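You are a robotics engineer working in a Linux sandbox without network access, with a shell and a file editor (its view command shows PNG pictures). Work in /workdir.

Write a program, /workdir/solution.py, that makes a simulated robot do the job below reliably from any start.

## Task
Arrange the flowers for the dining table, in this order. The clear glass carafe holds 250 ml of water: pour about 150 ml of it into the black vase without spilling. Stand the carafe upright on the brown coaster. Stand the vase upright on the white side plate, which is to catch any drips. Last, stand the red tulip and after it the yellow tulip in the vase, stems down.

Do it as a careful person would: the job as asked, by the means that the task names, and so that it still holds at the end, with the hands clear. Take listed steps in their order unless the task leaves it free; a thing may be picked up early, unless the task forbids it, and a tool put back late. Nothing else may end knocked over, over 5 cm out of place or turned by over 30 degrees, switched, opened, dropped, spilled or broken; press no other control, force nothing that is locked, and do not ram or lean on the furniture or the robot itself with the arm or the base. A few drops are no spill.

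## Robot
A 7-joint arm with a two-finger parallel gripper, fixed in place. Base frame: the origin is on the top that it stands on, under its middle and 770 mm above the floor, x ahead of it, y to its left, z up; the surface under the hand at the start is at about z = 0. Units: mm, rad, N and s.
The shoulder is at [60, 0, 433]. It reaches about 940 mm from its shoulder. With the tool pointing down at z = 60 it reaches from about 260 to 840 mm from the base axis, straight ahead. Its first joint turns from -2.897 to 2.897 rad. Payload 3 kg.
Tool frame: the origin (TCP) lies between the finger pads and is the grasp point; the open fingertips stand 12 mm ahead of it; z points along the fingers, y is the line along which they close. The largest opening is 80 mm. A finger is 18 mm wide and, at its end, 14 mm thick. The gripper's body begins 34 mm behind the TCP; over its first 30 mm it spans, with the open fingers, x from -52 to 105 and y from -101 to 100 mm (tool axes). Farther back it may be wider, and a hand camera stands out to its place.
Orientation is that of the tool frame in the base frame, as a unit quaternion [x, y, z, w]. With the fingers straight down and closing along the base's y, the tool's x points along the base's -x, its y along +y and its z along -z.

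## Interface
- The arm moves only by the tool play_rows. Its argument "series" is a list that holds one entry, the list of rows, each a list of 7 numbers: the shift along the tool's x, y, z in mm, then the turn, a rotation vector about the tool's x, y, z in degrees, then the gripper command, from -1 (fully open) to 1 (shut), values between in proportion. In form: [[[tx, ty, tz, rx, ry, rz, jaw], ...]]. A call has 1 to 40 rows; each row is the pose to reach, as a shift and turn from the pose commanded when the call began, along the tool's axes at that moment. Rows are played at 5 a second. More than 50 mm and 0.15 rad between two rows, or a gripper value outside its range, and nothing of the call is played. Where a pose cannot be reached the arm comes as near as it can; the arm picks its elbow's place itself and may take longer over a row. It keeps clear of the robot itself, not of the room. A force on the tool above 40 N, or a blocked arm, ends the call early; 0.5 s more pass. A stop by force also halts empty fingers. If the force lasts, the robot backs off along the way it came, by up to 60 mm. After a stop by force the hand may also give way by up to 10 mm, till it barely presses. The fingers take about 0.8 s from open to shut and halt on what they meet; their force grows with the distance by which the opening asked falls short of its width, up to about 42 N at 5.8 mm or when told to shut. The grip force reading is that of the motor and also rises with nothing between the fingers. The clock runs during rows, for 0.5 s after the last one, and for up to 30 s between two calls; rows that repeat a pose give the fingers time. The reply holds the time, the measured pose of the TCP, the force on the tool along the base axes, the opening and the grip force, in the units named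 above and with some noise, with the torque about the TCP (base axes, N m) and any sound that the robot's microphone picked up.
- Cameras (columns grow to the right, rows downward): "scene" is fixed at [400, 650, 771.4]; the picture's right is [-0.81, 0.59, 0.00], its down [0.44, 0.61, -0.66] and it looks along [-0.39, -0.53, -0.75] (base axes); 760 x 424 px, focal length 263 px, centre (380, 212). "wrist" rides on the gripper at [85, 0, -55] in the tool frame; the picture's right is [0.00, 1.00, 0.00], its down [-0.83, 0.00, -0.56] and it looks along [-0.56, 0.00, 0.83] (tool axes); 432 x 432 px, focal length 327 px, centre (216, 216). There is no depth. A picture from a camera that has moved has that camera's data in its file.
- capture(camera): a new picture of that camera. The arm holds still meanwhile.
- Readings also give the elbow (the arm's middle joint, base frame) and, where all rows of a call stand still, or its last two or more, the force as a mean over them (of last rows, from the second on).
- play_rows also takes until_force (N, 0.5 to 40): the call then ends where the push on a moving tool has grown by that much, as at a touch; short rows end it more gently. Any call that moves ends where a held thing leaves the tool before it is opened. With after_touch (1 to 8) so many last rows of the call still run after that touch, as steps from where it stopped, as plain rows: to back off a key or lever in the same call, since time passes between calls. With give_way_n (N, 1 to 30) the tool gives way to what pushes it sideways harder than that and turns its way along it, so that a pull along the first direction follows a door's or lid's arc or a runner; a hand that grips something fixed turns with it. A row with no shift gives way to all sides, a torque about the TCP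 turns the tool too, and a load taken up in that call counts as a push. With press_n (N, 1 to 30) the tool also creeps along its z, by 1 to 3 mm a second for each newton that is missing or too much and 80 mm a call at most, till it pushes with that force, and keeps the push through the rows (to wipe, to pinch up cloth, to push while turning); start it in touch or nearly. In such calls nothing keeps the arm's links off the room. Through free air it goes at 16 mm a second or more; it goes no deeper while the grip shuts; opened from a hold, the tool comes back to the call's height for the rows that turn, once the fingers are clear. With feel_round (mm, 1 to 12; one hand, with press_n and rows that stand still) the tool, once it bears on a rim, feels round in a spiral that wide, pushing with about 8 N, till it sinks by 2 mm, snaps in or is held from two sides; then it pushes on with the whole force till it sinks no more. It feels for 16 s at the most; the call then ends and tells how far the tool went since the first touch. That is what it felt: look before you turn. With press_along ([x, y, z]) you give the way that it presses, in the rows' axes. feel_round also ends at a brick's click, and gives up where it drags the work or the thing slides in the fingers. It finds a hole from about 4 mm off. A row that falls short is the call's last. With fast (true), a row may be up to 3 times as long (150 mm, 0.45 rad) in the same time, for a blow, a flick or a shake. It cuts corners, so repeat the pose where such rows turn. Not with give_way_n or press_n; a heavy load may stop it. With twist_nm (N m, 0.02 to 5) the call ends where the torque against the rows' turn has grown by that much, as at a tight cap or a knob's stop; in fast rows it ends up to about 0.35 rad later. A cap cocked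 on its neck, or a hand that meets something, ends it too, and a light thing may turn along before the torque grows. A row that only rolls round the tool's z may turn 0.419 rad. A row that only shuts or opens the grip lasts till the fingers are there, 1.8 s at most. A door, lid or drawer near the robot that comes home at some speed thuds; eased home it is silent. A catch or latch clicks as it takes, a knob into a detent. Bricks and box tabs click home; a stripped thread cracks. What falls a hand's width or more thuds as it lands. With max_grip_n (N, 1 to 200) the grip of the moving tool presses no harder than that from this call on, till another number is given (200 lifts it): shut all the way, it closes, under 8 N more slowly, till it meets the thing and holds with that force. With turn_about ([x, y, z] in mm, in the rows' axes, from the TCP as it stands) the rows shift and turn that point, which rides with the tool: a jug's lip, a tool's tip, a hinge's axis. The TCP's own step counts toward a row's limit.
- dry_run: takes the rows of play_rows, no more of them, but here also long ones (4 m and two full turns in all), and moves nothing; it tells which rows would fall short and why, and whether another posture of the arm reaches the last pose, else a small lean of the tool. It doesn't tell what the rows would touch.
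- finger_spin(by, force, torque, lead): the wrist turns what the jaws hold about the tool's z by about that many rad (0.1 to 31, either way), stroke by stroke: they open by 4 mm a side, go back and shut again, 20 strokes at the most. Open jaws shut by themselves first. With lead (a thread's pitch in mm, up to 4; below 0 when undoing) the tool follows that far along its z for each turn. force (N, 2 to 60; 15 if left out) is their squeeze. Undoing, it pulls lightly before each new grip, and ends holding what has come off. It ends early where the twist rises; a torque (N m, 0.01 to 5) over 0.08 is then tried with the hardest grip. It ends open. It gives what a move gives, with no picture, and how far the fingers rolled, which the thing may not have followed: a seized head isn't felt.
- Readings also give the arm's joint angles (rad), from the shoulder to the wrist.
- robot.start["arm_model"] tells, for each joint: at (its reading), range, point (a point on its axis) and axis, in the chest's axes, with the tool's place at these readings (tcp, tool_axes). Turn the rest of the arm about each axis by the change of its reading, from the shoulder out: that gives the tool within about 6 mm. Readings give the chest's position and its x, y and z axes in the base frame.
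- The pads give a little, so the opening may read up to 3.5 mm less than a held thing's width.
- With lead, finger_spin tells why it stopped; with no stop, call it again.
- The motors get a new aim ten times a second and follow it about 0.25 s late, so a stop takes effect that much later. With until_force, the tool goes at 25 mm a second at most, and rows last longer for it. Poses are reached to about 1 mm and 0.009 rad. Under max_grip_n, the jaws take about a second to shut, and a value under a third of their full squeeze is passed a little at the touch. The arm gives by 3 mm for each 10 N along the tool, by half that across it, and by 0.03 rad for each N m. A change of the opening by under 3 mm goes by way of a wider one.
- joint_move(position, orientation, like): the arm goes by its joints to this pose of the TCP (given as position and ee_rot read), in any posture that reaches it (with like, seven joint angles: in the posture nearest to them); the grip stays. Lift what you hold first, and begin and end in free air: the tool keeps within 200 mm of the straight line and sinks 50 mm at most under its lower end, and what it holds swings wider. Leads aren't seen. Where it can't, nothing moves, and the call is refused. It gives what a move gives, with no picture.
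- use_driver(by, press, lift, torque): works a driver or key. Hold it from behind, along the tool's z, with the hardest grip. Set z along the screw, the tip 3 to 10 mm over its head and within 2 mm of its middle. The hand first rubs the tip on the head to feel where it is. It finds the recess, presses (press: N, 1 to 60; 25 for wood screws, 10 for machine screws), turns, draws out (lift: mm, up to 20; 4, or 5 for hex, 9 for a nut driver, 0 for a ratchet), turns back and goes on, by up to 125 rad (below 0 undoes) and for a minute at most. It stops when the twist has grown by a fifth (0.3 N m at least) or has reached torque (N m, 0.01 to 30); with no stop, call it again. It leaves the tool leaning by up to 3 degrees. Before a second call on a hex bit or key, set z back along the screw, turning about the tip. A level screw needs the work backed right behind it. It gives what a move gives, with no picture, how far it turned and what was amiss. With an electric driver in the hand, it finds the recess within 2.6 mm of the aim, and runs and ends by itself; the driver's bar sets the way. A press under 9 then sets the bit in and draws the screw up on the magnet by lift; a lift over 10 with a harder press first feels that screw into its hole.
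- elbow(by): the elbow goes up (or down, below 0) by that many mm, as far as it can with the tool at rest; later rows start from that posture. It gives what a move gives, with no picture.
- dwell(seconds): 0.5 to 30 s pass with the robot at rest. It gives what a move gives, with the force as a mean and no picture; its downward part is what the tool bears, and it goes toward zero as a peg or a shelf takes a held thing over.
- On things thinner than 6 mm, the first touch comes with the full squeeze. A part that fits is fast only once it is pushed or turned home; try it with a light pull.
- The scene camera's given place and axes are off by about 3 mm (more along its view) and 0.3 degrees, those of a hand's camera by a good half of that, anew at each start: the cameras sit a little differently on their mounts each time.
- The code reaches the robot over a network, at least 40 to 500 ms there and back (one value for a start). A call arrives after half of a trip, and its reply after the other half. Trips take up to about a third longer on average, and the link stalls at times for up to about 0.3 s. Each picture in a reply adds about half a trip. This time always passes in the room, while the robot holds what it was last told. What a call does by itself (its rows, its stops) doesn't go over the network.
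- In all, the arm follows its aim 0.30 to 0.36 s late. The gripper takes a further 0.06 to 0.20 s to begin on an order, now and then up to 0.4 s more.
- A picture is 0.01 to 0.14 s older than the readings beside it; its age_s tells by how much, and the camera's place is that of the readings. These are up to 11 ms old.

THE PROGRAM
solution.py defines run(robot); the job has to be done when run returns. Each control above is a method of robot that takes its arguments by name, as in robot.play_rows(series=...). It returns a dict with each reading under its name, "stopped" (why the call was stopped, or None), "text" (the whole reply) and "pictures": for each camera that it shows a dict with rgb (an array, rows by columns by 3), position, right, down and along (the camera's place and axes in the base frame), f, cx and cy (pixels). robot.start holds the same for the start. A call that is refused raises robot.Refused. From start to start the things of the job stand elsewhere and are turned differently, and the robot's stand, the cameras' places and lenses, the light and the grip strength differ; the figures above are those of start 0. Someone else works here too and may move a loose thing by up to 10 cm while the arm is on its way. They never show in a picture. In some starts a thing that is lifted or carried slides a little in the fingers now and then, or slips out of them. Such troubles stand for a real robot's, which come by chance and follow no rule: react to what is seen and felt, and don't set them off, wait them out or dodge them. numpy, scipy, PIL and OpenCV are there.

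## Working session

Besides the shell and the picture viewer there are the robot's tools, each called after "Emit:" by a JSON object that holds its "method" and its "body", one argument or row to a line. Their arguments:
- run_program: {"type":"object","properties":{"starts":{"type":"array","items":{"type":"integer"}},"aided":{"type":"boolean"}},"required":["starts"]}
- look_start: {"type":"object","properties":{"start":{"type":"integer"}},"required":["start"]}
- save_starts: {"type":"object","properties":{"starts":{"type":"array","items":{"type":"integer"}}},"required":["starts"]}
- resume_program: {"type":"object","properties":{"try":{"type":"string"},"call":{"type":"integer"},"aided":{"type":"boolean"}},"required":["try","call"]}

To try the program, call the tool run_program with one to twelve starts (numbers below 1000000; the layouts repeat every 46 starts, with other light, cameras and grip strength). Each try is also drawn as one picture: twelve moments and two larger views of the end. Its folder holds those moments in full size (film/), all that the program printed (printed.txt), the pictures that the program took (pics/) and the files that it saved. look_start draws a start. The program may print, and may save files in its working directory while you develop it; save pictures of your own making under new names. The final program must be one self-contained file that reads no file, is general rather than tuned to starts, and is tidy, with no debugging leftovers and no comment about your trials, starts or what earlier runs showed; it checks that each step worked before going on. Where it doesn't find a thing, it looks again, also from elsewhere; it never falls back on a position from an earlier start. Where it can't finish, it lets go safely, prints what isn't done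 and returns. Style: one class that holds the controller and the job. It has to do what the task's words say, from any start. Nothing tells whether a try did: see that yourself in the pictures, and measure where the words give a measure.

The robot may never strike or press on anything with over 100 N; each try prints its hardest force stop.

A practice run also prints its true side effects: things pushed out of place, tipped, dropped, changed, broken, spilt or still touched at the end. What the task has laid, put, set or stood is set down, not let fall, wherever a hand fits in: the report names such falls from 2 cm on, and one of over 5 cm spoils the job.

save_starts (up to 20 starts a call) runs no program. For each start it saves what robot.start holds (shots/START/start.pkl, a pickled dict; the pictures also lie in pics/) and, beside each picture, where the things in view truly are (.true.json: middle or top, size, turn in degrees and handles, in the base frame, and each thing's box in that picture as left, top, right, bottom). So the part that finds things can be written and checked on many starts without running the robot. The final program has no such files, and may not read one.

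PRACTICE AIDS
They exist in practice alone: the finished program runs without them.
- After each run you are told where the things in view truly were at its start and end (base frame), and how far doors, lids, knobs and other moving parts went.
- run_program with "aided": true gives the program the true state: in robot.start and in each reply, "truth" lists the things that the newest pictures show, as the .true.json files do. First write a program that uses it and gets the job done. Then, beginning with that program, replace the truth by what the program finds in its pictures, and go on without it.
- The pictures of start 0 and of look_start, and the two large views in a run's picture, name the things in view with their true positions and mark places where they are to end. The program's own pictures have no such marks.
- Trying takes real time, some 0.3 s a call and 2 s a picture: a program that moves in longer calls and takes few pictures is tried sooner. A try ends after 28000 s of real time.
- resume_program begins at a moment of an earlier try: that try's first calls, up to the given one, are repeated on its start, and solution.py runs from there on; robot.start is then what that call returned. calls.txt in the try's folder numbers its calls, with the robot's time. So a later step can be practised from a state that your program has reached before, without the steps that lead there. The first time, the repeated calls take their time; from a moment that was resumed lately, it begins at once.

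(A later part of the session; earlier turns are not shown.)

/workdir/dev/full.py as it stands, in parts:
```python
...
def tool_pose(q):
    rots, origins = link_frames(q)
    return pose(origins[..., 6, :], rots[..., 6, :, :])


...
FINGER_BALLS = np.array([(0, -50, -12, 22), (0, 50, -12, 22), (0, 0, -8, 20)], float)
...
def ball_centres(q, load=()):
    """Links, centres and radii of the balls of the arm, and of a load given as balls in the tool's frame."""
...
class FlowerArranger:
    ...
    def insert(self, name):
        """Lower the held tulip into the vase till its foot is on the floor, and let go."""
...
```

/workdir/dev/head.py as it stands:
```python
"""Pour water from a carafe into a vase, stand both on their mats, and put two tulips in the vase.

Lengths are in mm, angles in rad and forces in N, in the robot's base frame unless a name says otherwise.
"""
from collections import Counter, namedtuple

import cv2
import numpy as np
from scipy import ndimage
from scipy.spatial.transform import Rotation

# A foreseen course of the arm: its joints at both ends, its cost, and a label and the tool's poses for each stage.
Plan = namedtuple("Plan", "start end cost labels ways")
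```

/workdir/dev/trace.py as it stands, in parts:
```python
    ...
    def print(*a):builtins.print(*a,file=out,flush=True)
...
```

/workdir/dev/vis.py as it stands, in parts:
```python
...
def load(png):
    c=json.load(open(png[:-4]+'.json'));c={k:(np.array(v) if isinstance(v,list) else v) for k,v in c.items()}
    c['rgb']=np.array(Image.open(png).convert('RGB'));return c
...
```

```bash
cd /workdir; wc -l dev/p_*.py dev/head.py; cat dev/build.py; grep -n "def " dev/p_*.py | cut -c1-130
```

```text
   193 dev/p_geom.py
    21 dev/p_init.py
   645 dev/p_job.py
   580 dev/p_job_v22.py
   207 dev/p_motion.py
   266 dev/p_vision.py
   139 dev/p_ways.py
   130 dev/p_ways_v22.py
    13 dev/head.py
  2194 total
import sys
parts=['head','p_geom','p_vision','p_ways','p_init','p_motion','p_job']
src=''.join(open(f'/workdir/dev/{p}.py').read() for p in parts)
open('/workdir/dev/full.py','w').write(src)
if len(sys.argv)>1:
    if sys.argv[1]!='final':
        for extra in sys.argv[1:]: src+='\n'+open(f'/workdir/dev/{extra}.py').read()
    open('/workdir/solution.py','w').write(src)
dev/p_geom.py:10:def unit(v):
dev/p_geom.py:15:def level(yaw):
dev/p_geom.py:20:def yaw_of(v):
dev/p_geom.py:24:def wrap(angle):
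dev/p_geom.py:28:def at(xy, z):
dev/p_geom.py:32:def turn(axis, angle):
dev/p_geom.py:44:def pose(position, rotation):
dev/p_geom.py:51:def shifted(frame, shift):
dev/p_geom.py:55:def apply(frame, points):
dev/p_geom.py:59:def facing(yaw, pitch=0.0, roll=0.0):
dev/p_geom.py:64:def between(frames, step=25.0, step_angle=0.1):
dev/p_geom.py:78:def link_frames(q):
dev/p_geom.py:91:def tool_pose(q):
dev/p_geom.py:96:def joint_room(q):
dev/p_geom.py:100:def postures(frame, step=0.03):
dev/p_geom.py:125:def step_towards(q, frames):
dev/p_geom.py:159:def ball_centres(q, load=()):
dev/p_geom.py:171:def gap_to_posts(centres, radii, posts):
dev/p_geom.py:181:def gap_between(centres, radii, these, those):
dev/p_geom.py:187:def spread_out(q, merit, count, apart=0.5):
dev/p_init.py:6:    def __init__(self, robot):
dev/p_job.py:4:    def look(self, camera, blank=None):
dev/p_job.py:13:    def survey(self, names, attempt):
dev/p_job.py:36:    def guess(self, name):
dev/p_job.py:46:    def sighting(self, views, name, reach):
dev/p_job.py:56:    def locate(self, views, name, reach=130, needed=0.25):
dev/p_job.py:63:    def look_at(self, target, distance, attempt=0):
dev/p_job.py:76:    def find(self, name):
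dev/p_job.py:95:    def has_moved(self, view, name, least=18):
dev/p_job.py:116:    def screened(self, view, name):
dev/p_job.py:123:    def watch(self, view=None):
dev/p_job.py:129:    def check_unmoved(self, but=None):
dev/p_job.py:134:    def find_in_vase(self, name):
dev/p_job.py:153:    def covered(self, mat):
dev/p_job.py:159:    def spot_for(self, name):
dev/p_job.py:163:    def find_on_mat(self, name):
dev/p_job.py:175:    def go_to_best(self, plans, room, what):
dev/p_job.py:184:    def frame_of(self, name, yaw):
dev/p_job.py:188:    def plan_pick(self, name, by_foot=False):
dev/p_job.py:194:        def way_in(plan):
dev/p_job.py:203:    def widening(self, plans, onward):
dev/p_job.py:211:    def pick_up(self, name, onward, by_foot=False):
dev/p_job.py:241:    def reach_in(self, name, yaw, hold):
dev/p_job.py:251:    def balance(self):
dev/p_job.py:270:    def lower(self, frame, force):
dev/p_job.py:277:    def set_down(self, place):
dev/p_job.py:286:    def release(self, place):
dev/p_job.py:296:    def slid(self):
dev/p_job.py:300:    def withdraw(self, name):
dev/p_job.py:305:    def put_back(self, name):
dev/p_job.py:316:    def lay_down(self, place, yaw):
dev/p_job.py:323:    def hold_in(self, plan):
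dev/p_job.py:327:    def by_hold(self, plans):
dev/p_job.py:334:    def plan_carry(self, plans, name, goals, near=(), keep=24, lowest=0, lying_flat=False):
dev/p_job.py:340:            def choices(plan):
dev/p_job.py:351:    def plan_setting(self, plans, name, spot):
dev/p_job.py:355:        def way_out(plan):
dev/p_job.py:361:    def carry(self, planner, what):
dev/p_job.py:375:    def ease_vase(self):
dev/p_job.py:390:    def touch_down(self, name, spot, what):
dev/p_job.py:400:    def plan_pour(self, plans):
dev/p_job.py:414:    def pour(self):
dev/p_job.py:419:        def tip_to(degrees, pace):
dev/p_job.py:422:        def tilt():
dev/p_job.py:425:        def weigh_out(seconds):
dev/p_job.py:428:        def tip_back(end):
dev/p_job.py:454:    def water_vase(self, name):
dev/p_job.py:462:    def move_to_mat(self, name):
dev/p_job.py:477:    def insertions(self):
dev/p_job.py:489:    def plan_lowering(self, plans, name, hold, near=()):
dev/p_job.py:491:        def way(plan):
dev/p_job.py:498:    def plan_insertion(self, name, hold):
dev/p_job.py:507:    def plan_bringing(self, plans, name):
dev/p_job.py:514:    def plan_laying(self, plans, name):
dev/p_job.py:529:    def plan_raising(self, plans, name):
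dev/p_job.py:533:            def choices(plan):
dev/p_job.py:544:    def pick_tulip(self, name):
dev/p_job.py:546:        def insertable(plans):
dev/p_job.py:550:        def onward(plans):
dev/p_job.py:562:    def bring_tulip(self, name):
dev/p_job.py:577:    def insert(self, name):
dev/p_job.py:597:    def put_in_vase(self, name):
dev/p_job.py:605:    def open_steps(self):
dev/p_job.py:615:    def attempt(self, words, step, name):
dev/p_job.py:624:    def free_hand(self):
dev/p_job.py:631:    def run(self):
dev/p_job.py:644:def run(robot):
dev/p_job_v22.py:4:    def look(self, camera, blank=None):
dev/p_job_v22.py:13:    def survey(self, names, attempt=0):
dev/p_job_v22.py:35:    def guess(self, name):
dev/p_job_v22.py:45:    def sighting(self, views, name, reach):
dev/p_job_v22.py:55:    def locate(self, views, name, reach=130, needed=0.25):
dev/p_job_v22.py:62:    def look_at(self, target, distance, attempt=0):
dev/p_job_v22.py:75:    def find(self, name):
dev/p_job_v22.py:94:    def watch(self, views=None, names=None):
dev/p_job_v22.py:110:    def check_unmoved(self, but=None):
dev/p_job_v22.py:115:    def find_in_vase(self, name):
dev/p_job_v22.py:134:    def covered(self, mat):
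dev/p_job_v22.py:140:    def spot_for(self, name):
dev/p_job_v22.py:144:    def find_on_mat(self, name):
dev/p_job_v22.py:156:    def go_to_best(self, plans, room, what):
dev/p_job_v22.py:165:    def frame_of(self, name, yaw):
dev/p_job_v22.py:168:    def plan_pick(self, name, by_foot=False):
dev/p_job_v22.py:174:        def way_in(plan):
dev/p_job_v22.py:183:    def widening(self, plans, onward):
dev/p_job_v22.py:191:    def pick_up(self, name, onward, by_foot=False):
dev/p_job_v22.py:219:    def reach_in(self, name, yaw, hold):
dev/p_job_v22.py:229:    def balance(self):
dev/p_job_v22.py:248:    def lower(self, frame, force):
dev/p_job_v22.py:255:    def set_down(self, place):
dev/p_job_v22.py:264:    def release(self, place):
dev/p_job_v22.py:274:    def slid(self):
dev/p_job_v22.py:278:    def withdraw(self, name):
dev/p_job_v22.py:282:    def put_back(self, name):
dev/p_job_v22.py:293:    def lay_down(self, place, yaw):
dev/p_job_v22.py:299:    def hold_in(self, plan):
dev/p_job_v22.py:302:    def by_hold(self, plans):
dev/p_job_v22.py:309:    def plan_carry(self, plans, name, goals, near=(), keep=24):
dev/p_job_v22.py:315:            def choices(plan):
dev/p_job_v22.py:326:    def plan_setting(self, plans, name, spot):
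dev/p_job_v22.py:330:        def way_out(plan):
dev/p_job_v22.py:336:    def carry(self, planner, what):
dev/p_job_v22.py:350:    def ease_vase(self):
dev/p_job_v22.py:363:    def touch_down(self, name, spot, what):
dev/p_job_v22.py:373:    def plan_pour(self, plans):
dev/p_job_v22.py:386:    def pour(self):
dev/p_job_v22.py:391:        def tip_to(degrees, pace):
dev/p_job_v22.py:394:        def tilt():
dev/p_job_v22.py:397:        def weigh_out(seconds):
dev/p_job_v22.py:400:        def tip_back(end):
dev/p_job_v22.py:426:    def water_vase(self, name):
dev/p_job_v22.py:433:    def move_to_mat(self, name):
dev/p_job_v22.py:447:    def plan_insertion(self, name, hold):
dev/p_job_v22.py:460:        def way(plan):
dev/p_job_v22.py:469:    def plan_laying(self, plans, name):
dev/p_job_v22.py:483:    def plan_raising(self, plans, name):
dev/p_job_v22.py:487:            def choices(plan):
dev/p_job_v22.py:497:    def pick_tulip(self, name):
dev/p_job_v22.py:499:        def insertable(plans):
dev/p_job_v22.py:513:    def insert(self, name):
dev/p_job_v22.py:533:    def put_in_vase(self, name):
dev/p_job_v22.py:540:    def open_steps(self):
dev/p_job_v22.py:550:    def attempt(self, words, step, name):
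dev/p_job_v22.py:559:    def free_hand(self):
dev/p_job_v22.py:566:    def run(self):
dev/p_job_v22.py:579:def run(robot):
dev/p_motion.py:4:    def joints(self):
dev/p_motion.py:8:    def tool(self):
dev/p_motion.py:11:    def call(self, control, **arguments):
dev/p_motion.py:21:    def check_grip(self):
dev/p_motion.py:34:    def play(self, frames, step=28.0, step_angle=0.1, touch=None):
dev/p_motion.py:55:    def settle(self, frame):
dev/p_motion.py:62:    def set_opening(self, width, rows=2):
dev/p_motion.py:66:    def weigh(self, seconds):
dev/p_motion.py:72:    def posts(self, name):
dev/p_motion.py:85:    def room(self, load=FINGER_BALLS, gone=(), near=()):
dev/p_motion.py:91:    def safety(self, q, room):
dev/p_motion.py:109:    def follow(self, q, ways, room):
dev/p_motion.py:128:    def begin(self, choices, room, each=4):
dev/p_motion.py:139:    def extend(self, plans, choices, room, keep=24):
dev/p_motion.py:151:    def from_here(self):
dev/p_motion.py:154:    def awkwardness(self, q):
dev/p_motion.py:158:    def edge_safety(self, a, b, room, count=30):
dev/p_motion.py:167:    def route(self, start, goal, room):
dev/p_motion.py:190:    def travel(self, goal, room, route=None):
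dev/p_vision.py:31:def ramp(x, low, high):
dev/p_vision.py:35:def circle(radius, z=0.0, count=24):
dev/p_vision.py:39:def grid(middle, reach, step):
dev/p_vision.py:45:def pixels(view, points):
dev/p_vision.py:52:def make_view(picture, joints, opening, load=()):
dev/p_vision.py:84:def robot_mask(view, shape, joints, opening, load):
dev/p_vision.py:86:    def box(low, high):
dev/p_vision.py:109:def sample(view, kind, points):
dev/p_vision.py:118:def mean_seen(values, share=0.5):
dev/p_vision.py:124:def outline(name, places, eye, count):
dev/p_vision.py:141:def likeness(view, name, places, slack):
dev/p_vision.py:174:def evidence(views, name, places, slack):
dev/p_vision.py:180:def pinpoint(views, name, guess, reach):
dev/p_vision.py:190:def stem_points(base, yaw, along, aside=0.0):
dev/p_vision.py:197:def trace_tulip(views, name, head):
dev/p_vision.py:199:    def shown(kind, bases, yaws, along, aside=0.0):
dev/p_vision.py:203:    def fit(bases, yaws):
dev/p_vision.py:204:        def strip(kind, along, aside=0.0):
dev/p_vision.py:228:def find_head(views, name, places):
dev/p_vision.py:235:def find_table(views):
dev/p_vision.py:248:def find_clutter(views, table, known, height=70):
dev/p_ways.py:32:def inverse(frame):
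dev/p_ways.py:36:def upright(place, yaw):
dev/p_ways.py:40:def holds(name, by_foot=False):
dev/p_ways.py:53:def load_of(name, hold):
dev/p_ways.py:59:def lying(base, yaw):
dev/p_ways.py:66:def approach(name, grasp):
dev/p_ways.py:77:def withdrawal(name, tool):
dev/p_ways.py:85:def carries(name, lowest):
dev/p_ways.py:93:def swing(start, goal, height, bulge):
dev/p_ways.py:111:def raising(start, shift, yaw):
dev/p_ways.py:120:def pouring(vase, yaw, side, degrees):
dev/p_ways.py:128:def insertion(vase, yaw, entry, foot, lean):
dev/p_ways.py:135:def clear_of_stand(place, radius):
dev/p_ways_v22.py:26:def inverse(frame):
dev/p_ways_v22.py:30:def upright(place, yaw):
dev/p_ways_v22.py:34:def holds(name, by_foot=False):
dev/p_ways_v22.py:46:def load_of(name, hold):
dev/p_ways_v22.py:52:def lying(base, yaw):
dev/p_ways_v22.py:59:def approach(name, grasp):
dev/p_ways_v22.py:70:def withdrawal(name, tool):
dev/p_ways_v22.py:78:def carries(name):
dev/p_ways_v22.py:85:def swing(start, goal, height, bulge):
dev/p_ways_v22.py:103:def raising(start, shift, yaw):
dev/p_ways_v22.py:112:def pouring(vase, yaw, side, degrees):
dev/p_ways_v22.py:120:def insertion(vase, yaw, entry, foot, lean):
dev/p_ways_v22.py:127:def clear_of_stand(place, radius):
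```

View /workdir/runs/032_start44/film.png

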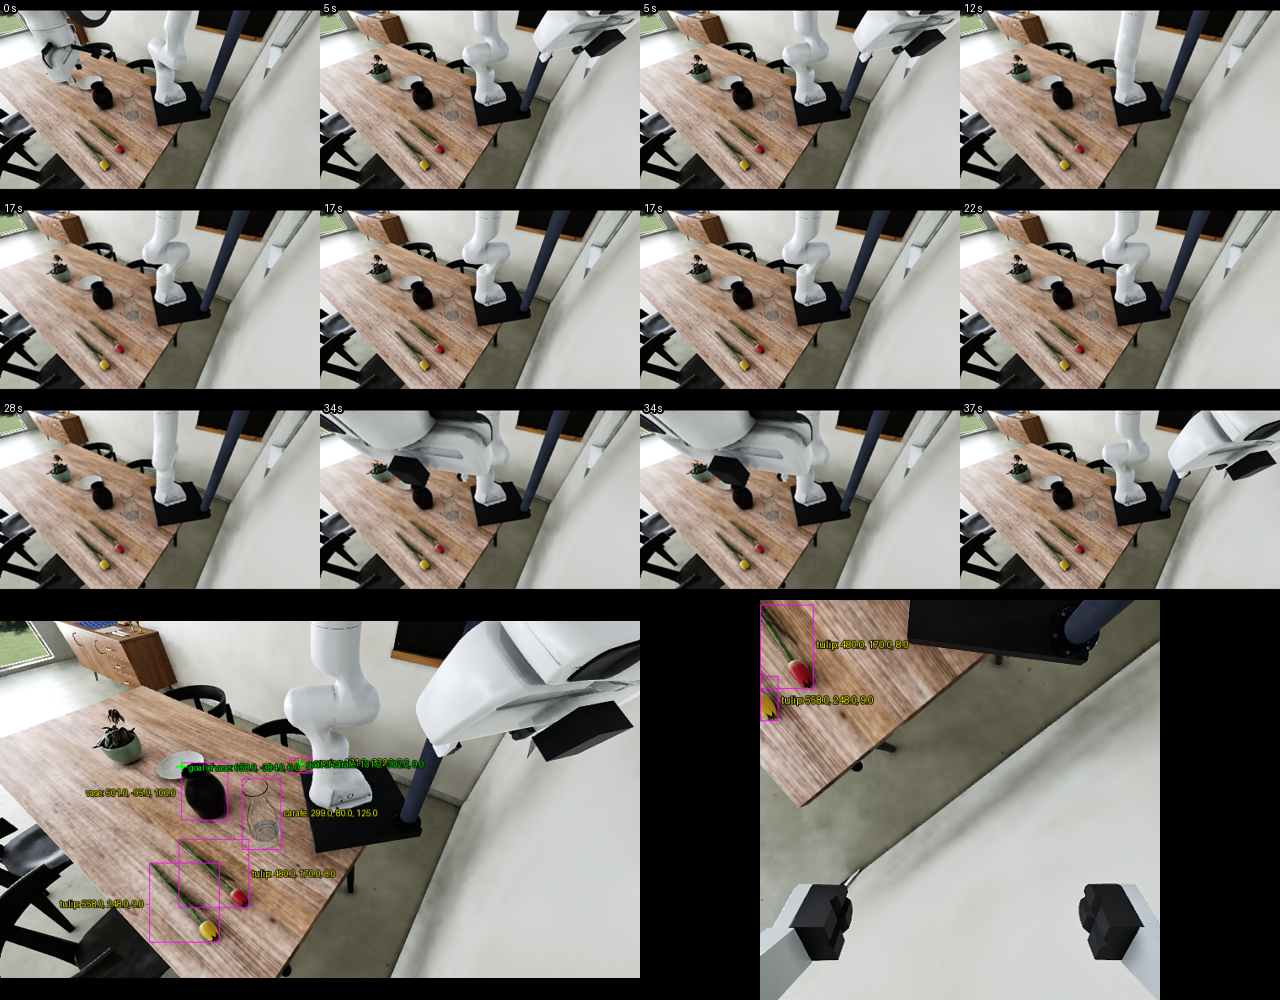

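```bash
cd /workdir; cat dev/head.py dev/p_init.py dev/p_motion.py; sed -n 1,135p dev/p_job.py; cat dev/sv.py dev/t11.py
```

```text
"""Pour water from a carafe into a vase, stand both on their mats, and put two tulips in the vase.

Lengths are in mm, angles in rad and forces in N, in the robot's base frame unless a name says otherwise.
"""
from collections import Counter, namedtuple

import cv2
import numpy as np
from scipy import ndimage
from scipy.spatial.transform import Rotation

# A foreseen course of the arm: its joints at both ends, its cost, and a label and the tool's poses for each stage.
Plan = namedtuple("Plan", "start end cost labels ways")


class FlowerArranger:
    """The controller and the job."""

    def __init__(self, robot):
        self.robot, self.reading = robot, robot.start
        self.jaw = -1.0
        self.held = None        # name, hold and width of what is in the fingers
        self.places = {}        # foot of a round thing, base of a lying tulip's head, middle of a standing one's
        self.headings = {}      # of the lying tulips
        self.standing = []      # the tulips in the vase
        self.placed = set()     # the things that have been seen standing on their mats
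        self.shifts = []        # the old and the new place each time a thing seemed to have been moved
        self.votes = {}         # for each thing, how much speaks for each place on the table
        self.table = None       # which places of the floor plan lie on the table
        self.clutter = []       # upright cylinders round the things that aren't part of the job
        self.bounds = np.array([[1.0, 0, 2000]])    # level directions, and how far the arm may go in each
        self.full_weight, self.poured = None, 0.0
        self.random = np.random.default_rng(0)

    # ------------------------------------------------------------ the robot's controls

    @property
    def joints(self):
        return np.array(self.reading["joint angles"], float)

    @property
    def tool(self):
        return pose(self.reading["position"], Rotation.from_quat(self.reading["ee_rot"]).as_matrix())

    def call(self, control, **arguments):
        """Use a control that gives readings; returns why it stopped early, if it did."""
        try:
            self.reading = getattr(self.robot, control)(**arguments)
        except self.robot.Refused as refusal:
            raise RuntimeError(f"{control} was refused: {refusal}") from refusal
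        if self.held:
            self.check_grip()
        return self.reading["stopped"]

    def check_grip(self):
        """Tell by the opening whether the held thing has left the fingers or has slid to a wider part of it."""
        name, hold, width = self.held["name"], self.held["hold"], self.reading["gripper_width"]
        if width < self.held["width"] / 2:
            self.held = None
            if name not in TULIPS:
                self.places[name] = at((self.tool @ inverse(hold))[:3, 3], 0)
            self.withdraw(name)
            raise RuntimeError(f"the {name} slipped out of the fingers")
        if name == "carafe" and width > self.held["width"] + 4:
            self.held.update(hold=shifted(hold, FLARE * (width - self.held["width"]) * UP), width=width)
            raise RuntimeError(f"the {name} has slid down in the fingers")

    def play(self, frames, step=28.0, step_angle=0.1, touch=None):
        """Lead the tool through poses with soft starts and stops; True if a touch of that force ended it."""
        frames = np.concatenate([self.tool[None], between([self.tool, *frames], step / 8, step_angle / 8)])
        shifts = np.linalg.norm(np.diff(frames[:, :3, 3], axis=0), axis=1)
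        turns = Rotation.from_matrix(frames[:-1, :3, :3].transpose(0, 2, 1) @ frames[1:, :3, :3]).magnitude()
        progress = np.r_[0, np.cumsum(np.maximum(shifts / step, turns / step_angle) + 1e-9)]
        ends = np.linspace(0, progress[-1], int(progress[-1] // 36) + 2)
        for begin, end in zip(ends, ends[1:]):
            count = int(np.ceil(end - begin)) + (0 if touch else 2)
            speed = np.minimum(np.minimum(np.arange(count), np.arange(count)[::-1]) + 1, 1 if touch else 3)
            marks = begin + (end - begin) * np.cumsum(speed) / speed.sum()
            steps = inverse(self.tool) @ frames[np.minimum(np.searchsorted(progress, marks - 1e-6), len(frames) - 1)]
            rows = np.c_[steps[:, :3, 3], Rotation.from_matrix(steps[:, :3, :3]).as_rotvec(degrees=True),
                         np.full(count, self.jaw)]
            stopped = self.call("play_rows", series=[rows.tolist()], **({"until_force": touch} if touch else {}))
            if stopped and touch and "as much as was asked" in stopped:
                return True
            if stopped:
                raise RuntimeError(f"a move was cut short: {stopped}")
        return False

    def settle(self, frame):
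        """Take out what is left of the error after a longer move."""
        for _ in range(2):
            miss = inverse(self.tool) @ frame
            if np.linalg.norm(miss[:3, 3]) > 1.2 or Rotation.from_matrix(miss[:3, :3]).magnitude() > 0.015:
                self.play([frame], step=15)

    def set_opening(self, width, rows=2):
        self.jaw = 1 - width / 40
        self.call("play_rows", series=[[[0, 0, 0, 0, 0, 0, self.jaw]] * rows])

    def weigh(self, seconds):
        self.call("dwell", seconds=seconds)
        return -self.reading["mean force"][2]

    # ------------------------------------------------------------ planning

    def posts(self, name):
        """Upright cylinders (x, y, radius, bottom, top) round a thing where it is now."""
        place = self.places[name]
        if name in self.standing:
            vase = self.places.get("vase", at(place, 0))
            mouth = vase + 0.35 * (place - vase) * [1, 1, 0] + VASE_TOP * UP
            return [(x, y, radius, z - 20, z + 20) for share, radius in ((0.2, 25), (0.5, 25), (0.8, 20), (1.1, 22))
                    for x, y, z in [mouth + share * (place - mouth)]]
        if name in TULIPS:
            return [(x, y, radius, 0, top) for along, radius, top in TULIP_POSTS
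                    for x, y, _ in stem_points(place, self.headings[name], [along])]
        return [(*place[:2], radius, place[2] + bottom, place[2] + top) for radius, bottom, top in POSTS.get(name, [])]

    def room(self, load=FINGER_BALLS, gone=(), near=()):
        """What a move has to mind: the load, the obstacles, and those that only the hand may come close to."""
        names = [name for name in self.places if name not in gone]
        return (load, self.clutter + [post for name in names if name not in near for post in self.posts(name)],
                [post for name in names if name in near for post in self.posts(name)])

    def safety(self, q, room):
        """1 for a posture with ample room in its joints and round its links and load, 0 or less for one with none."""
        load, posts, near_posts = room
        link, centres, radii = ball_centres(q, load)
        is_load = (np.arange(len(link)) >= len(ARM_BALLS))[link >= 2]
        outer, sized, arm = centres[:, link >= 2], radii[link >= 2], (link >= 2) & (link < 6)
        gap = np.minimum(gap_to_posts(outer, sized, posts), gap_to_posts(centres[:, arm], radii[arm], near_posts))
        gap = np.minimum(gap, (outer[..., 2] - sized + np.where(is_load, 40, 12)).min(1))
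        gap = np.minimum(gap, HEADROOM - (outer[..., 2] + sized).max(1))
        extent = (outer[..., :2] @ self.bounds[:, :2].T + sized[:, None]).max(1)
        gap = np.minimum(gap, (self.bounds[:, 2] - extent).min(1))
        outside = np.maximum(np.maximum(STAND_PLATE[0] - outer, outer - STAND_PLATE[1]), 0)
        own = (np.linalg.norm(outside, axis=2) - sized + 12 * is_load).min(1)
        own = np.minimum(own, gap_to_posts(outer, sized, STAND_POSTS))
        own = np.minimum(own, gap_between(centres, radii, link >= 5, link <= 2))
        own = np.minimum(own, gap_between(centres, radii, link == 6, (link == 3) | (np.arange(len(link)) == ELBOW_END)))
        return np.minimum.reduce([gap / 50, own / 40, joint_room(q) / 0.25, np.ones(len(q))])

    def follow(self, q, ways, room):
        """Foresee the arm on each way from its posture: joints at the end, least safety, travel of the joints."""
        q, lengths = np.array(q), np.array([len(way) for way in ways])
        frames, firsts = np.concatenate(ways), np.cumsum(lengths) - lengths
        safety, travel = np.ones(len(q)), np.zeros(len(q))
        for i in range(lengths.max()):
            live = np.flatnonzero((safety >= SAFE) & (i < lengths))
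            if not len(live):
                break
            goals = frames[firsts[live] + i]
            after, miss = step_towards(step_towards(q[live], goals)[0], goals)
            stride = np.linalg.norm(after - q[live], axis=1)
            asked = np.linalg.norm((goals - tool_pose(q[live]))[:, :3] * [0.7, 0.7, 0.7, 1 / 300], axis=(1, 2))
            now = np.minimum(self.safety(after, room), 1.6 - stride / (asked + 0.01) / 4)
            safety[live] = np.minimum(safety[live], np.where(miss < 0.04, now, -1))
            travel[live] += stride
            q[live] = after
        return q, safety, travel

    def begin(self, choices, room, each=4):
        """Plans that begin with safe postures at one of the choices (label, pose, cost), best first."""
        plans = []
        for label, frame, cost in choices:
            q = postures(frame)
            q = q[joint_room(q) >= 0.25 * SAFE]
            safety = self.safety(q, room) if len(q) else np.zeros(0)
            q, costs = q[safety >= SAFE], (cost + (1 - safety) ** 2 + self.awkwardness(q))[safety >= SAFE]
            plans += [Plan(q[i], q[i], costs[i], [label], []) for i in spread_out(q, -costs, each)]
        return sorted(plans, key=lambda plan: plan.cost)

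    def extend(self, plans, choices, room, keep=24):
        """Continue each plan along each of its choices (label, way, cost); the best that stay safe, best first."""
        pairs = [(plan, *choice) for plan in plans for choice in choices(plan)]
        if not pairs:
            return []
        plans, labels, ways, costs = zip(*pairs)
        q, safety, travel = self.follow([plan.end for plan in plans], ways, room)
        costs = np.array([plan.cost for plan in plans]) + costs + (1 - safety) ** 2 + 0.03 * travel
        safe = np.flatnonzero(safety >= SAFE)
        return [Plan(plans[i].start, q[i], costs[i], plans[i].labels + [labels[i]], plans[i].ways + [ways[i]])
                for i in safe[spread_out(q[safe], -costs[safe], keep, 0.35)]]

    def from_here(self):
        return [Plan(self.joints, self.joints, 0.0, [], [])]

    def awkwardness(self, q):
        """What speaks against a posture: a long way to it, or an elbow far to the side."""
        return 0.04 * np.linalg.norm(q - self.joints, axis=-1) + 0.03 * q[..., 2] ** 2

    def edge_safety(self, a, b, room, count=30):
        """Least safety on straight joint moves; a tight place at either end counts for less."""
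        a, b = np.broadcast_arrays(np.atleast_2d(a), np.atleast_2d(b))
        share = np.linspace(0, 1, count + 1)[:, None]
        safety = self.safety((a[:, None] + share * (b - a)[:, None]).reshape(-1, 7), room).reshape(len(a), -1)
        way = np.linalg.norm(b - a, axis=1)[:, None] * share.T
        needed = np.minimum(np.minimum(safety[:, :1] + 0.4 * way, safety[:, -1:] + 0.4 * way[:, ::-1]) - 0.05, 0.75)
        return (safety - needed).min(1)

    def route(self, start, goal, room):
        """Joint waypoints from start to goal with room to spare; none if no way is found."""
        if self.edge_safety(start, goal, room, 60)[0] >= 0:
            return [goal]
        from_start, from_goal = np.zeros((0, 7)), np.zeros((0, 7))
        for scatter in (0.25, 0.4, 0.6, 0.8, 1.0, 0.5, 1.0):
            vias = start + self.random.uniform(0, 1, (500, 1)) * (goal - start)
            vias += self.random.normal(0, scatter, vias.shape)
            vias = vias[self.safety(vias, room) >= 0.9][:150]
            if not len(vias):
                continue
            first, last = (self.edge_safety(end, vias, room) >= 0 for end in (start, goal))
            from_start, from_goal = np.r_[from_start, vias[first]], np.r_[from_goal, vias[last]]
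            routes = [[via] for via in vias[first & last]]
            if not routes and scatter > 0.3 and len(from_start) and len(from_goal):
                a, b = self.random.choice(from_start, 200), self.random.choice(from_goal, 200)
                free = self.edge_safety(a, b, room) >= 0
                routes = [list(pair) for pair in zip(a[free], b[free])]
            for route in sorted(routes, key=lambda r: np.linalg.norm(np.diff([start, *r, goal], axis=0), axis=1).sum()):
                if self.edge_safety(np.array([start, *route]), np.array([*route, goal]), room, 90).min() >= -0.05:
                    return [*route, goal]
        return []

    def travel(self, goal, room, route=None):
        """Go to a posture by joint moves, each short enough to be nearly straight."""
        route = route or self.route(self.joints, goal, room)
        if not route:
            raise RuntimeError("found no free way for the arm")
        for waypoint in route:
            start = self.joints
            for count in range(int(abs(waypoint - start).max() // 1.3) + 1, 12):
                points = tool_pose(np.linspace(start, waypoint, 4 * count + 1))[:, :3, 3]
                bow = points[2::4] - (points[:-1:4] + points[4::4]) / 2
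                if np.linalg.norm(bow, axis=1).max() < 70 and bow[:, 2].min() > -25:
                    break
            for q in np.linspace(start, waypoint, count + 1)[1:]:
                frame = tool_pose(q)
                stopped = self.call("joint_move", position=frame[:3, 3].tolist(), like=q.tolist(),
                                    orientation=Rotation.from_matrix(frame[:3, :3]).as_quat().tolist())
                if stopped:
                    raise RuntimeError(f"a joint move was cut short: {stopped}")

    # ------------------------------------------------------------ looking

    def look(self, camera, blank=None):
        """A view from a camera, without the robot and without a round thing that is held or named as blank."""
        picture, load = self.robot.capture(camera=camera)["pictures"][camera], ()
        if blank:
            load = load_of(blank, inverse(upright(self.places[blank], 0.0)) @ self.tool)
        elif self.held and self.held["name"] not in TULIPS:
            load = load_of(self.held["name"], self.held["hold"])
        return make_view(picture, self.joints, self.reading["gripper_width"], load)

    def survey(self, names, attempt):
        """Sweep the hand's camera over the table from high up, and take the likeliest place for each of names."""
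        views, side = [], 1 if self.joints[0] > 0 else -1
        for i, azimuth in enumerate(side * np.linspace(1, -1, 6) * (1.75, 1.9, 1.05)[attempt]):
            posture = [azimuth, -0.15 + 0.2 * attempt, 0, 1.67 - 0.22 * attempt, 0, 2.0 + 0.06 * attempt, 0]
            self.travel(np.array(posture), self.room())
            views += [self.look(camera) for camera in (("wrist",) if i % 5 else ("wrist", "scene"))]
        self.table = find_table(views)
        if not self.table.any():
            raise RuntimeError("found no table")
        for name in names:
            area = ndimage.binary_dilation(self.table, iterations=18) if attempt and name in TULIPS else self.table
            self.votes[name] = np.zeros(area.shape)
            self.votes[name][area] = evidence(views, name, PLAN[area], 8)
            self.places.pop(name, None)
            if self.guess(name):
                self.locate(views, name, 15)
        known = [(x, y, z, radius + 10) for name in self.places for x, y, radius, bottom, top in self.posts(name)
                 for z in np.arange(bottom + 10, top + 5, 30)]
        self.clutter = find_clutter(views, self.table, np.reshape(known, (-1, 4)))
        outward, corners = circle(1, count=16)[:, :2], np.array([SHOULDER, *self.places.values()])[:, :2]
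        self.bounds = np.c_[outward, (corners @ outward.T).max(0) + 430]

    def guess(self, name):
        """Take the place that the last survey favours for a thing, never the same one twice; False if there is none."""
        votes = self.votes.get(name, np.zeros(1))
        if votes.max() < 0.15:
            return False
        self.places[name] = PLAN[np.unravel_index(votes.argmax(), votes.shape)]
        self.headings.setdefault(name, 0.0)
        votes[np.linalg.norm(PLAN - self.places[name], axis=2) < 70] = 0
        return True

    def sighting(self, views, name, reach):
        """Where the views show a thing within reach of its last place: place, heading and their vote."""
        place = self.places[name]
        if name not in TULIPS:
            found, vote = pinpoint(views, name, place, reach)
            return found, 0.0, vote
        head, vote = find_head(views, name, grid(at(place, 18), reach + 40, 4))
        base, heading, green = trace_tulip(views, name, head)
        return base, heading, min(vote, green - 0.2)

    def locate(self, views, name, reach=130, needed=0.25):
        """Update a thing's place from the views; False if they don't show it."""
        place, heading, vote = self.sighting(views, name, reach)
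        if vote > needed:
            self.places[name], self.headings[name] = place, heading
        return vote > needed

    def look_at(self, target, distance, attempt=0):
        """A view of target from above; later attempts look from other sides."""
        choices = []
        for lean in (0.1, 0.35, 0.6, 0.85):
            for side in np.arange(4) * np.pi / 2:
                cost = abs(lean - 0.35) + 0.3 * abs(wrap(side - attempt * np.pi / 2)) if attempt else 0.25 * lean
                for spin in np.arange(4) * np.pi / 2:
                    axes = turn(2, yaw_of(target - SHOULDER) + side) @ turn(1, np.pi - lean) @ turn(2, spin)
                    frame = pose(target - distance * axes[:, 2], axes) @ inverse(pose(CAMERA_PLACE, CAMERA_AXES))
                    choices.append((None, frame, cost))
        self.go_to_best(self.begin(choices, self.room(), 2), self.room(), "a place to look from")
        return self.look("wrist")

    def find(self, name):
        """Make sure of a thing's place from close by. If it isn't there, look from elsewhere, and then all over."""
        height, distance = CLOSE_LOOKS[name]
        for attempt in range(3):
            if attempt or name not in self.places:
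                self.survey([other for other in THINGS if other == name or other not in self.places], attempt)
            for candidate in range(3):
                if name not in self.places or (candidate and not self.guess(name)):
                    break
                for side in range(2):
                    target = self.places[name] + height * UP
                    view = self.look_at(target, distance + 110 * side, side * (attempt + 1))
                    if self.locate([view], name, 130 + 70 * side, 0.45):
                        if np.linalg.norm((self.places[name] - target)[:2]) > 70:
                            self.locate([self.look_at(self.places[name] + height * UP, distance)], name)
                        return
        self.places.pop(name, None)
        raise RuntimeError(f"didn't find the {name}")

    def has_moved(self, view, name, least=18):
        """Whether the view shows a thing at least that far from its place, which is then updated.

        The same shift from the same place counts only once: a closer look must have disproved it.
        """
        place = self.places[name]
        middle = place + 35 * level(self.headings[name]) if name in TULIPS else place
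        here = evidence([view], name, grid(middle, 8, 4), 8)
        if here.max() >= 0.2:
            return False
        found, heading, vote = self.sighting([view], name, 125)
        shift = np.r_[place, found]
        if (vote < max(here.max() + 0.3, 0.45) or np.linalg.norm(found - place) < (least if here.all() else 50)
                or any(abs(shift - earlier).max() < 15 for earlier in self.shifts)):
            return False
        print(f"the {name} seems to have been moved")
        self.shifts.append(shift)
        self.places[name], self.headings[name] = found, heading
        self.placed.discard(name)
        return True

    def screened(self, view, name):
        """Whether something tall hides a part of a thing from the view."""
        edge = self.places[name] + circle(OUTLINES[name][-1][0] if name in OUTLINES else 50, 10, 12)
        sight = edge + np.linspace(0, 0.7, 40)[:, None, None] * (view["eye"] - edge)
        _, posts, _ = self.room(gone=[name, *MATS.values(), *TULIPS])
        return gap_to_posts(sight.reshape(1, -1, 3), 0, posts)[0] <= 0

    def watch(self, view=None):
        """The names of the things that the scene camera shows elsewhere than they were."""
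        view = view or self.look("scene")
        loose = [name for name in self.places if name not in self.standing and not self.covered(name)]
        return [name for name in loose if self.has_moved(view, name, 40 if self.screened(view, name) else 18)]

    def check_unmoved(self, but=None):
        """Break the step off if anything has been moved, so that it is looked at from close by before it counts."""
        if set(self.watch()) - {but}:
            raise RuntimeError("things aren't where they were")

    def find_in_vase(self, name):
        """Whether a tulip stands in the vase; also notes which others do, where their heads are, and the vase."""
def run(robot):
    import pickle
    j=FlowerArranger(robot);out=[]
    for a in range(3):
        j.survey(THINGS,a);out.append((dict(j.places),dict(j.headings),list(j.clutter)))
    pickle.dump(out,open('sv.pkl','wb'))
import sys,pickle,glob,numpy as np;sys.path.insert(0,'dev')
from full import *
for r in sorted(glob.glob(f'runs/{sys.argv[1]}_start*/sv.pkl')):
    s=int(r.split('start')[1].split('/')[0]);O=pickle.load(open(r,'rb'));plant=None
    for f in sorted(glob.glob(f'runs/0*_start{s%46}/log.pkl'))[::-1]:
        try:pl=[t['centre'] for l in pickle.load(open(f,'rb')) for t in l['truth'] or [] if 'succ' in t['name']]
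        except Exception:continue
        if pl:plant=np.array(pl[0][:2]);break
    print(s,'plant',plant,'| '.join(f"n{len(p)} dev{max(np.linalg.norm(p[n]-O[0][0][n]) for n in p if n in O[0][0]):.0f} "+str([tuple(int(x) for x in k[:3]) for k in c]) for p,h,c in O))
```

```bash
cd /workdir; grep -n -A24 "def survey" dev/final_b.py | cut -c1-150; sed -n 228,266p dev/p_vision.py; sed -n 1,30p dev/p_vision.py; ls shots | tr '\n' ' '
```

```text
849:    def survey(self, names, attempt):
850-        """Sweep the hand's camera over the table from high up, and take the likeliest place for each of names."""
851-        views, side = [], 1 if self.joints[0] > 0 else -1
852-        for i, azimuth in enumerate(side * np.linspace(1.4, -1.4, 5) * (1, 1.35, 0.75)[attempt]):
853-            self.travel(np.array([azimuth, -0.15 + 0.2 * attempt, 0, 1.45 - 0.15 * attempt, 0, 2.22, 0]), self.room())
854-            views += [self.look(camera) for camera in (("wrist",) if i % 4 else ("wrist", "scene"))]
855-        self.table = find_table(views)
856-        if not self.table.any():
857-            raise RuntimeError("found no table")
858-        for name in names:
859-            area = ndimage.binary_dilation(self.table, iterations=18) if attempt and name in TULIPS else self.table
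860-            self.votes[name] = np.zeros(area.shape)
861-            self.votes[name][area] = evidence(views, name, PLAN[area], 8)
862-            self.places.pop(name, None)
863-            if self.guess(name):
864-                self.locate(views, name, 15)
865-        known = [(x, y, z, radius + 10) for name in self.places for x, y, radius, bottom, top in self.posts(name)
866-                 for z in np.arange(bottom + 10, top + 5, 30)]
867-        self.clutter = find_clutter(views, self.table, np.reshape(known, (-1, 4)))
868-        outward, corners = circle(1, count=16)[:, :2], np.array([SHOULDER, *self.places.values()])[:, :2]
869-        self.bounds = np.c_[outward, (corners @ outward.T).max(0) + 430]
870-
871-    def guess(self, name):
872-        """Take the place that the last survey favours for a thing, never the same one twice; False if there is none."""
873-        votes = self.votes.get(name, np.zeros(1))
def find_head(views, name, places):
    """The middle of a tulip's head among those places, and the views' vote for it."""
    votes = evidence(views, name, places - 18 * UP, 8)
    weights = np.maximum(votes - votes.max() + 0.1, 0)
    return weights @ places / weights.sum(), votes.max()


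def find_table(views):
    """Which places of the floor plan lie on the table top."""
    seen = np.array([sample(view, "wood", PLAN) for view in views])
    wood = ndimage.binary_opening(np.nansum(seen - 0.3, 0) > 0.3, iterations=3)
    labels, _ = ndimage.label(wood)
    table = np.zeros(wood.shape, np.uint8)
    if wood.any():
        cells = np.argwhere(labels == np.bincount(labels[wood]).argmax())
        cv2.fillConvexPoly(table, cv2.convexHull(np.int32(cells[:, ::-1])), 1)
    off_stand = ((PLAN < STAND_PLATE[0]) | (PLAN > STAND_PLATE[1]))[..., :2].any(-1)
    return ndimage.binary_erosion(table, iterations=2) & off_stand


def find_clutter(views, table, known, height=70):
    """Upright cylinders round whatever hides the wood from all views, but for the known balls (x, y, z, radius)."""
    through = []
    for view in views:
        bare = view["maps"]["bare"].copy()
        for u, v, depth, radius in zip(*pixels(view, known[:, :3]), known[:, 3]):
            if depth > 100:
                cv2.circle(bare, (int(u), int(v)), int(view["f"] * radius / depth), np.nan, -1)
        ground = view["eye"] + (PLAN + height * UP - view["eye"]) * view["eye"][2] / (view["eye"][2] - height)
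        on_table = ndimage.map_coordinates(table, np.moveaxis(ground - PLAN[0, 0], -1, 0)[:2] / CELL, order=0)
        seen = sample({**view, "maps": {"bare": bare}}, "bare", ground)
        through.append(np.where(on_table, cv2.GaussianBlur(seen, (3, 3), 0), np.nan))
    covered = table & (np.fmax.reduce(through) < 0.7) & (np.linalg.norm(PLAN - at(SHOULDER, 0), axis=-1) < 950)
    depth, posts = CELL * ndimage.distance_transform_edt(ndimage.binary_closing(covered, iterations=2)), []
    while depth.max() > 30:
        x, y, _ = PLAN[np.unravel_index(depth.argmax(), depth.shape)]
        posts.append((x, y, depth.max() + 40, 0, CLUTTER_HEIGHT))
        depth[np.hypot(PLAN[..., 0] - x, PLAN[..., 1] - y) < depth.max() + 15] = 0
    return posts

# ---------------------------------------------------------------- the things

# Round things: (radius, height) of their outline, and the upright cylinders (radius, bottom, top) that hold them.
OUTLINES = {"vase": [(48, 0), (56, 12), (64, 50), (67, 70), (67, 90), (64, 110), (47, 198)],
            "plate": [(60, 0), (100, 19)],
            "coaster": [(50, 6)],
            "carafe": [(46, 30)]}
POSTS = {"vase": [(68, 0, 120), (57, 120, 150), (47, 150, 199)],
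         "carafe": [(49, 0, 140), (38, 140, 250)],
         "plate": [(100, 0, 20)],
         "coaster": [(50, 0, 6)]}
# The same for a lying tulip: distance from the base of its head, radius, top.
TULIP_POSTS = [(35, 42, 36), (-45, 42, 22), (-125, 42, 16), (-195, 30, 13), (-245, 22, 11), (-285, 22, 9)]
VASE_TOP, CARAFE_TOP, CARAFE_RIM = 199.0, 249.0, 36.0
CLUTTER_HEIGHT = 250.0
# The floor plan: a grid of places at table height, as far as the arm reaches.
CELL = 8
PLAN = np.moveaxis(np.mgrid[-1000:1001:CELL, -1000:1001:CELL, :1][..., 0], 0, -1) + at(SHOULDER, 0)
TULIPS = ("red tulip", "yellow tulip")
STEM, HEAD = 302.0, 65.0
THINGS = ("vase", "plate", "coaster", "carafe") + TULIPS
MATS = {"carafe": "coaster", "vase": "plate"}
# The height and distance of a close look at a thing.
CLOSE_LOOKS = {"vase": (150, 320), "plate": (10, 430), "coaster": (6, 400), "carafe": (230, 280),
               "red tulip": (10, 400), "yellow tulip": (10, 400)}


# ---------------------------------------------------------------- seeing

0 1 10 11 12 13 14 15 16 17 18 19 2 20 21 22 23 24 25 26 27 28 29 3 30 31 32 33 34 35 4 5 6 7 8 9 # Notes (dev only)
```

```bash
cd /workdir; python3 dev/build.py; python3 - <<'E'
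import sys;sys.path.insert(0,'dev')
from full import *
import pickle,glob
for name,P in [('new0',[0,-.15,0,1.67,0,2.0,0]),('new1',[0,.05,0,1.45,0,2.06,0]),('new2',[0,.25,0,1.23,0,2.12,0])]:
    q=np.array([P],float);l,c,r=ball_centres(q,FINGER_BALLS)
    T=tool_pose(q)[0]
    print(name,'tcp',T[:3,3].round(),'z',T[:3,2].round(2),'x',T[:3,0].round(2),'max r',(np.hypot(c[0,:,0],c[0,:,1])+r).max().round(),'top',(c[0,:,2]+r).max().round())
for f in sorted(glob.glob('shots/*/start.pkl'),key=lambda f:int(f.split('/')[1])):
    s=pickle.load(open(f,'rb'));print(f.split('/')[1],np.round(s['position']),round(s['joint angles'][0],2),np.round(s['pictures']['scene']['position']),end=' || ')
E
```

```text
new0 tcp [479.   0. 635.] z [-0.37  0.   -0.93] x [-0.93  0.    0.37] max r 618.0 top 914.0
new1 tcp [532.   0. 629.] z [-0.41  0.   -0.91] x [-0.91  0.    0.41] max r 680.0 top 908.0
new2 tcp [580.   0. 611.] z [-0.44  0.   -0.9 ] x [-0.9   0.    0.44] max r 737.0 top 890.0
0 [246. 476. 519.] 1.14 [400. 650. 771.] || 1 [132. 491. 501.] 1.32 [400. 650. 772.] || 2 [397. 104. 517.] 0.4 [220. 500. 772.] || 3 [479.  77. 475.] 0.15 [220. 650. 771.] || 4 [ 511. -210.  492.] 0.18 [400. 650. 612.] || 5 [476. 231. 535.] 0.46 [400. 500. 772.] || 6 [358. 393. 505.] 0.87 [ 50. 650. 611.] || 7 [ 543. -100.  436.] -0.05 [400. 650. 771.] || 8 [420. -48. 462.] 0.02 [400. 500. 771.] || 9 [556.  30. 496.] 0.01 [ 50. 500. 771.] || 10 [399.  96. 518.] 0.38 [ 220. -500.  772.] || 11 [310. 266. 511.] 0.03 [ 400. -650.  612.] || 12 [399. 310. 478.] 0.7 [ 400. -500.  771.] || 13 [ 348. -338.  445.] -0.07 [  50. -650.  611.] || 14 [457.  -7. 446.] 0.01 [400. 500. 772.] || 15 [ 291. -337.  526.] -0.5 [  50. -650.  611.] || 16 [404.  74. 508.] 0.32 [220. 650. 771.] || 17 [198. 361. 447.] 1.18 [220. 650. 771.]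 || 18 [339. 252. 433.] 0.7 [ 50. 650. 771.] || 19 [ 293. -390.  502.] -1.02 [400. 650. 611.] || 20 [372. 130. 523.] 0.6 [ 220. -500.  771.] || 21 [501.  64. 459.] 0.09 [ 50. 500. 772.] || 22 [394. 100. 537.] 0.39 [ 400. -650.  611.] || 23 [ 443. -112.  452.] -0.28 [400. 500. 771.] || 24 [535.  40. 525.] 0.04 [ 50. 500. 771.] || 25 [397. -44. 532.] 0.07 [220. 650. 772.] || 26 [482.  50. 473.] 0.07 [ 220. -500.  772.] || 27 [417.  14. 531.] 0.15 [  50. -500.  771.] || 28 [ 267. -283.  440.] -0.94 [ 220. -650.  611.] || 29 [242. 377. 452.] 1.09 [400. 500. 771.] || 30 [514. 151. 531.] 0.27 [ 50. 500. 771.] || 31 [518. -29. 502.] -0.04 [400. 650. 611.] || 32 [431. 181. 488.] 0.43 [ 400. -500.  772.] || 33 [ 398. -117.  459.] -0.07 [ 220. -500.  611.] || 34 [432. -39. 487.] -0.04 [ 220. -650.  772.] || 35 [ 347. -360.  450.] 0.31 [400. 650. 611.] || 
```

```bash
cd /workdir; grep -n "STAND_P.* =\|HEADROOM =" -A1 dev/p_*.py | grep -v v22 | cut -c1-170; python3 - <<'E'
import glob,json,numpy as np,pickle
A=[]
for s in range(36):
    T={}
    for f in glob.glob(f'shots/{s}/pics/*.true.json'):
        d=json.load(open(f))
        for t in (d if isinstance(d,list) else d.get('things',d)):
            T[t['name']+str(np.round(t.get('centre',t.get('top',[0,0]))[:2],-1))]=t
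    o=[]
    for t in T.values():
        c=t.get('centre',t.get('top'))
        az=np.arctan2(c[1],c[0]);
        if abs(az)>1.15:o.append(f"{t['name'][:6]} az{az:.2f} r{np.hypot(*c[:2]):.0f}")
    if o:print(s,o)
E
tail -17 /tmp/fake.txt | cut -c1-150
```

```text
dev/p_geom.py:151:STAND_PLATE = np.array([[-198.0, -131, 0], [150, 219, 101]])
dev/p_geom.py:152:STAND_POSTS = [(20, 0, 112, 100, 175), (45, 0, 85, 175, 250), (-165, 178, 30, 100, 1400)]
dev/p_geom.py-153-# No part of the arm goes higher than this, for a lamp hangs over the dining table.
dev/p_geom.py:154:HEADROOM = 960.0
dev/p_geom.py-155-CAMERA_PLACE = np.array([85.0, 0, -55])
0 ['coaste az1.44 r345']
1 ['side p az1.42 r313']
3 ['tulip az1.25 r537', 'tulip az1.31 r644']
5 ['coaste az1.39 r574', 'side p az1.44 r302']
6 ['tulip az1.25 r537', 'tulip az1.31 r644']
7 ['coaste az1.16 r330']
8 ['side p az1.41 r310']
14 ['coaste az1.24 r249']
15 ['side p az-1.39 r305']
16 ['carafe az1.21 r734', 'coaste az1.27 r433']
17 ['side p az1.58 r336']
18 ['carafe az1.34 r591', 'coaste az1.53 r418']
24 ['side p az1.56 r293']
27 ['side p az-1.52 r293']
28 ['side p az-1.26 r321']
30 ['tulip az1.20 r612']
31 ['coaste az1.46 r635', 'side p az1.46 r289']
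32 ['side p az1.44 r385']
 7   29s sim 340s calls 108 pics 36 [chain 0.55] [chain 0.88] | all done
 8   30s sim 329s calls 98 pics 31 [chain 0.61] [chain 0.91] | all done
 9   24s sim 313s calls 93 pics 31 [chain 0.62] [chain 0.91] | all done
10   24s sim 314s calls 93 pics 31 [chain 0.56] [chain 1.02] | all done
11   24s sim 342s calls 109 pics 36 [chain 0.53] [chain 0.79] | all done
12   23s sim 313s calls 94 pics 31 [chain 1.22] [none] [88/104 out1.0 L5.4] | all done
13   38s sim 319s calls 93 pics 31 [chain 0.57] [chain 0.94] | all done
14   44s sim 334s calls 99 pics 31 [chain 0.55] [chain 0.90] | all done
15   32s sim 333s calls 105 pics 36 [chain 0.83] [chain 1.17] | all done
16   26s sim 350s calls 111 pics 36 [chain 0.53] [chain 0.91] | all done
17   25s sim 312s calls 93 pics 31 [chain 0.61] [chain 0.78] | all done
18   37s sim 338s calls 108 pics 36 [chain 0.87] [chain 0.88] | all done
19   25s sim 305s calls 90 pics 31 [chain 0.61] [chain 0.78] | all done
20   25s sim 312s calls 92 pics 31 [chain 0.48] [chain 0.90] | all done
21   26s sim 331s calls 96 pics 31 [chain 0.61] [chain 1.31] | all done
22   25s sim 308s calls 91 pics 31 [chain 0.63] [chain 0.78] | all done
23   20s sim 331s calls 106 pics 36 [chain 0.54] [chain 0.88] | all done
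```

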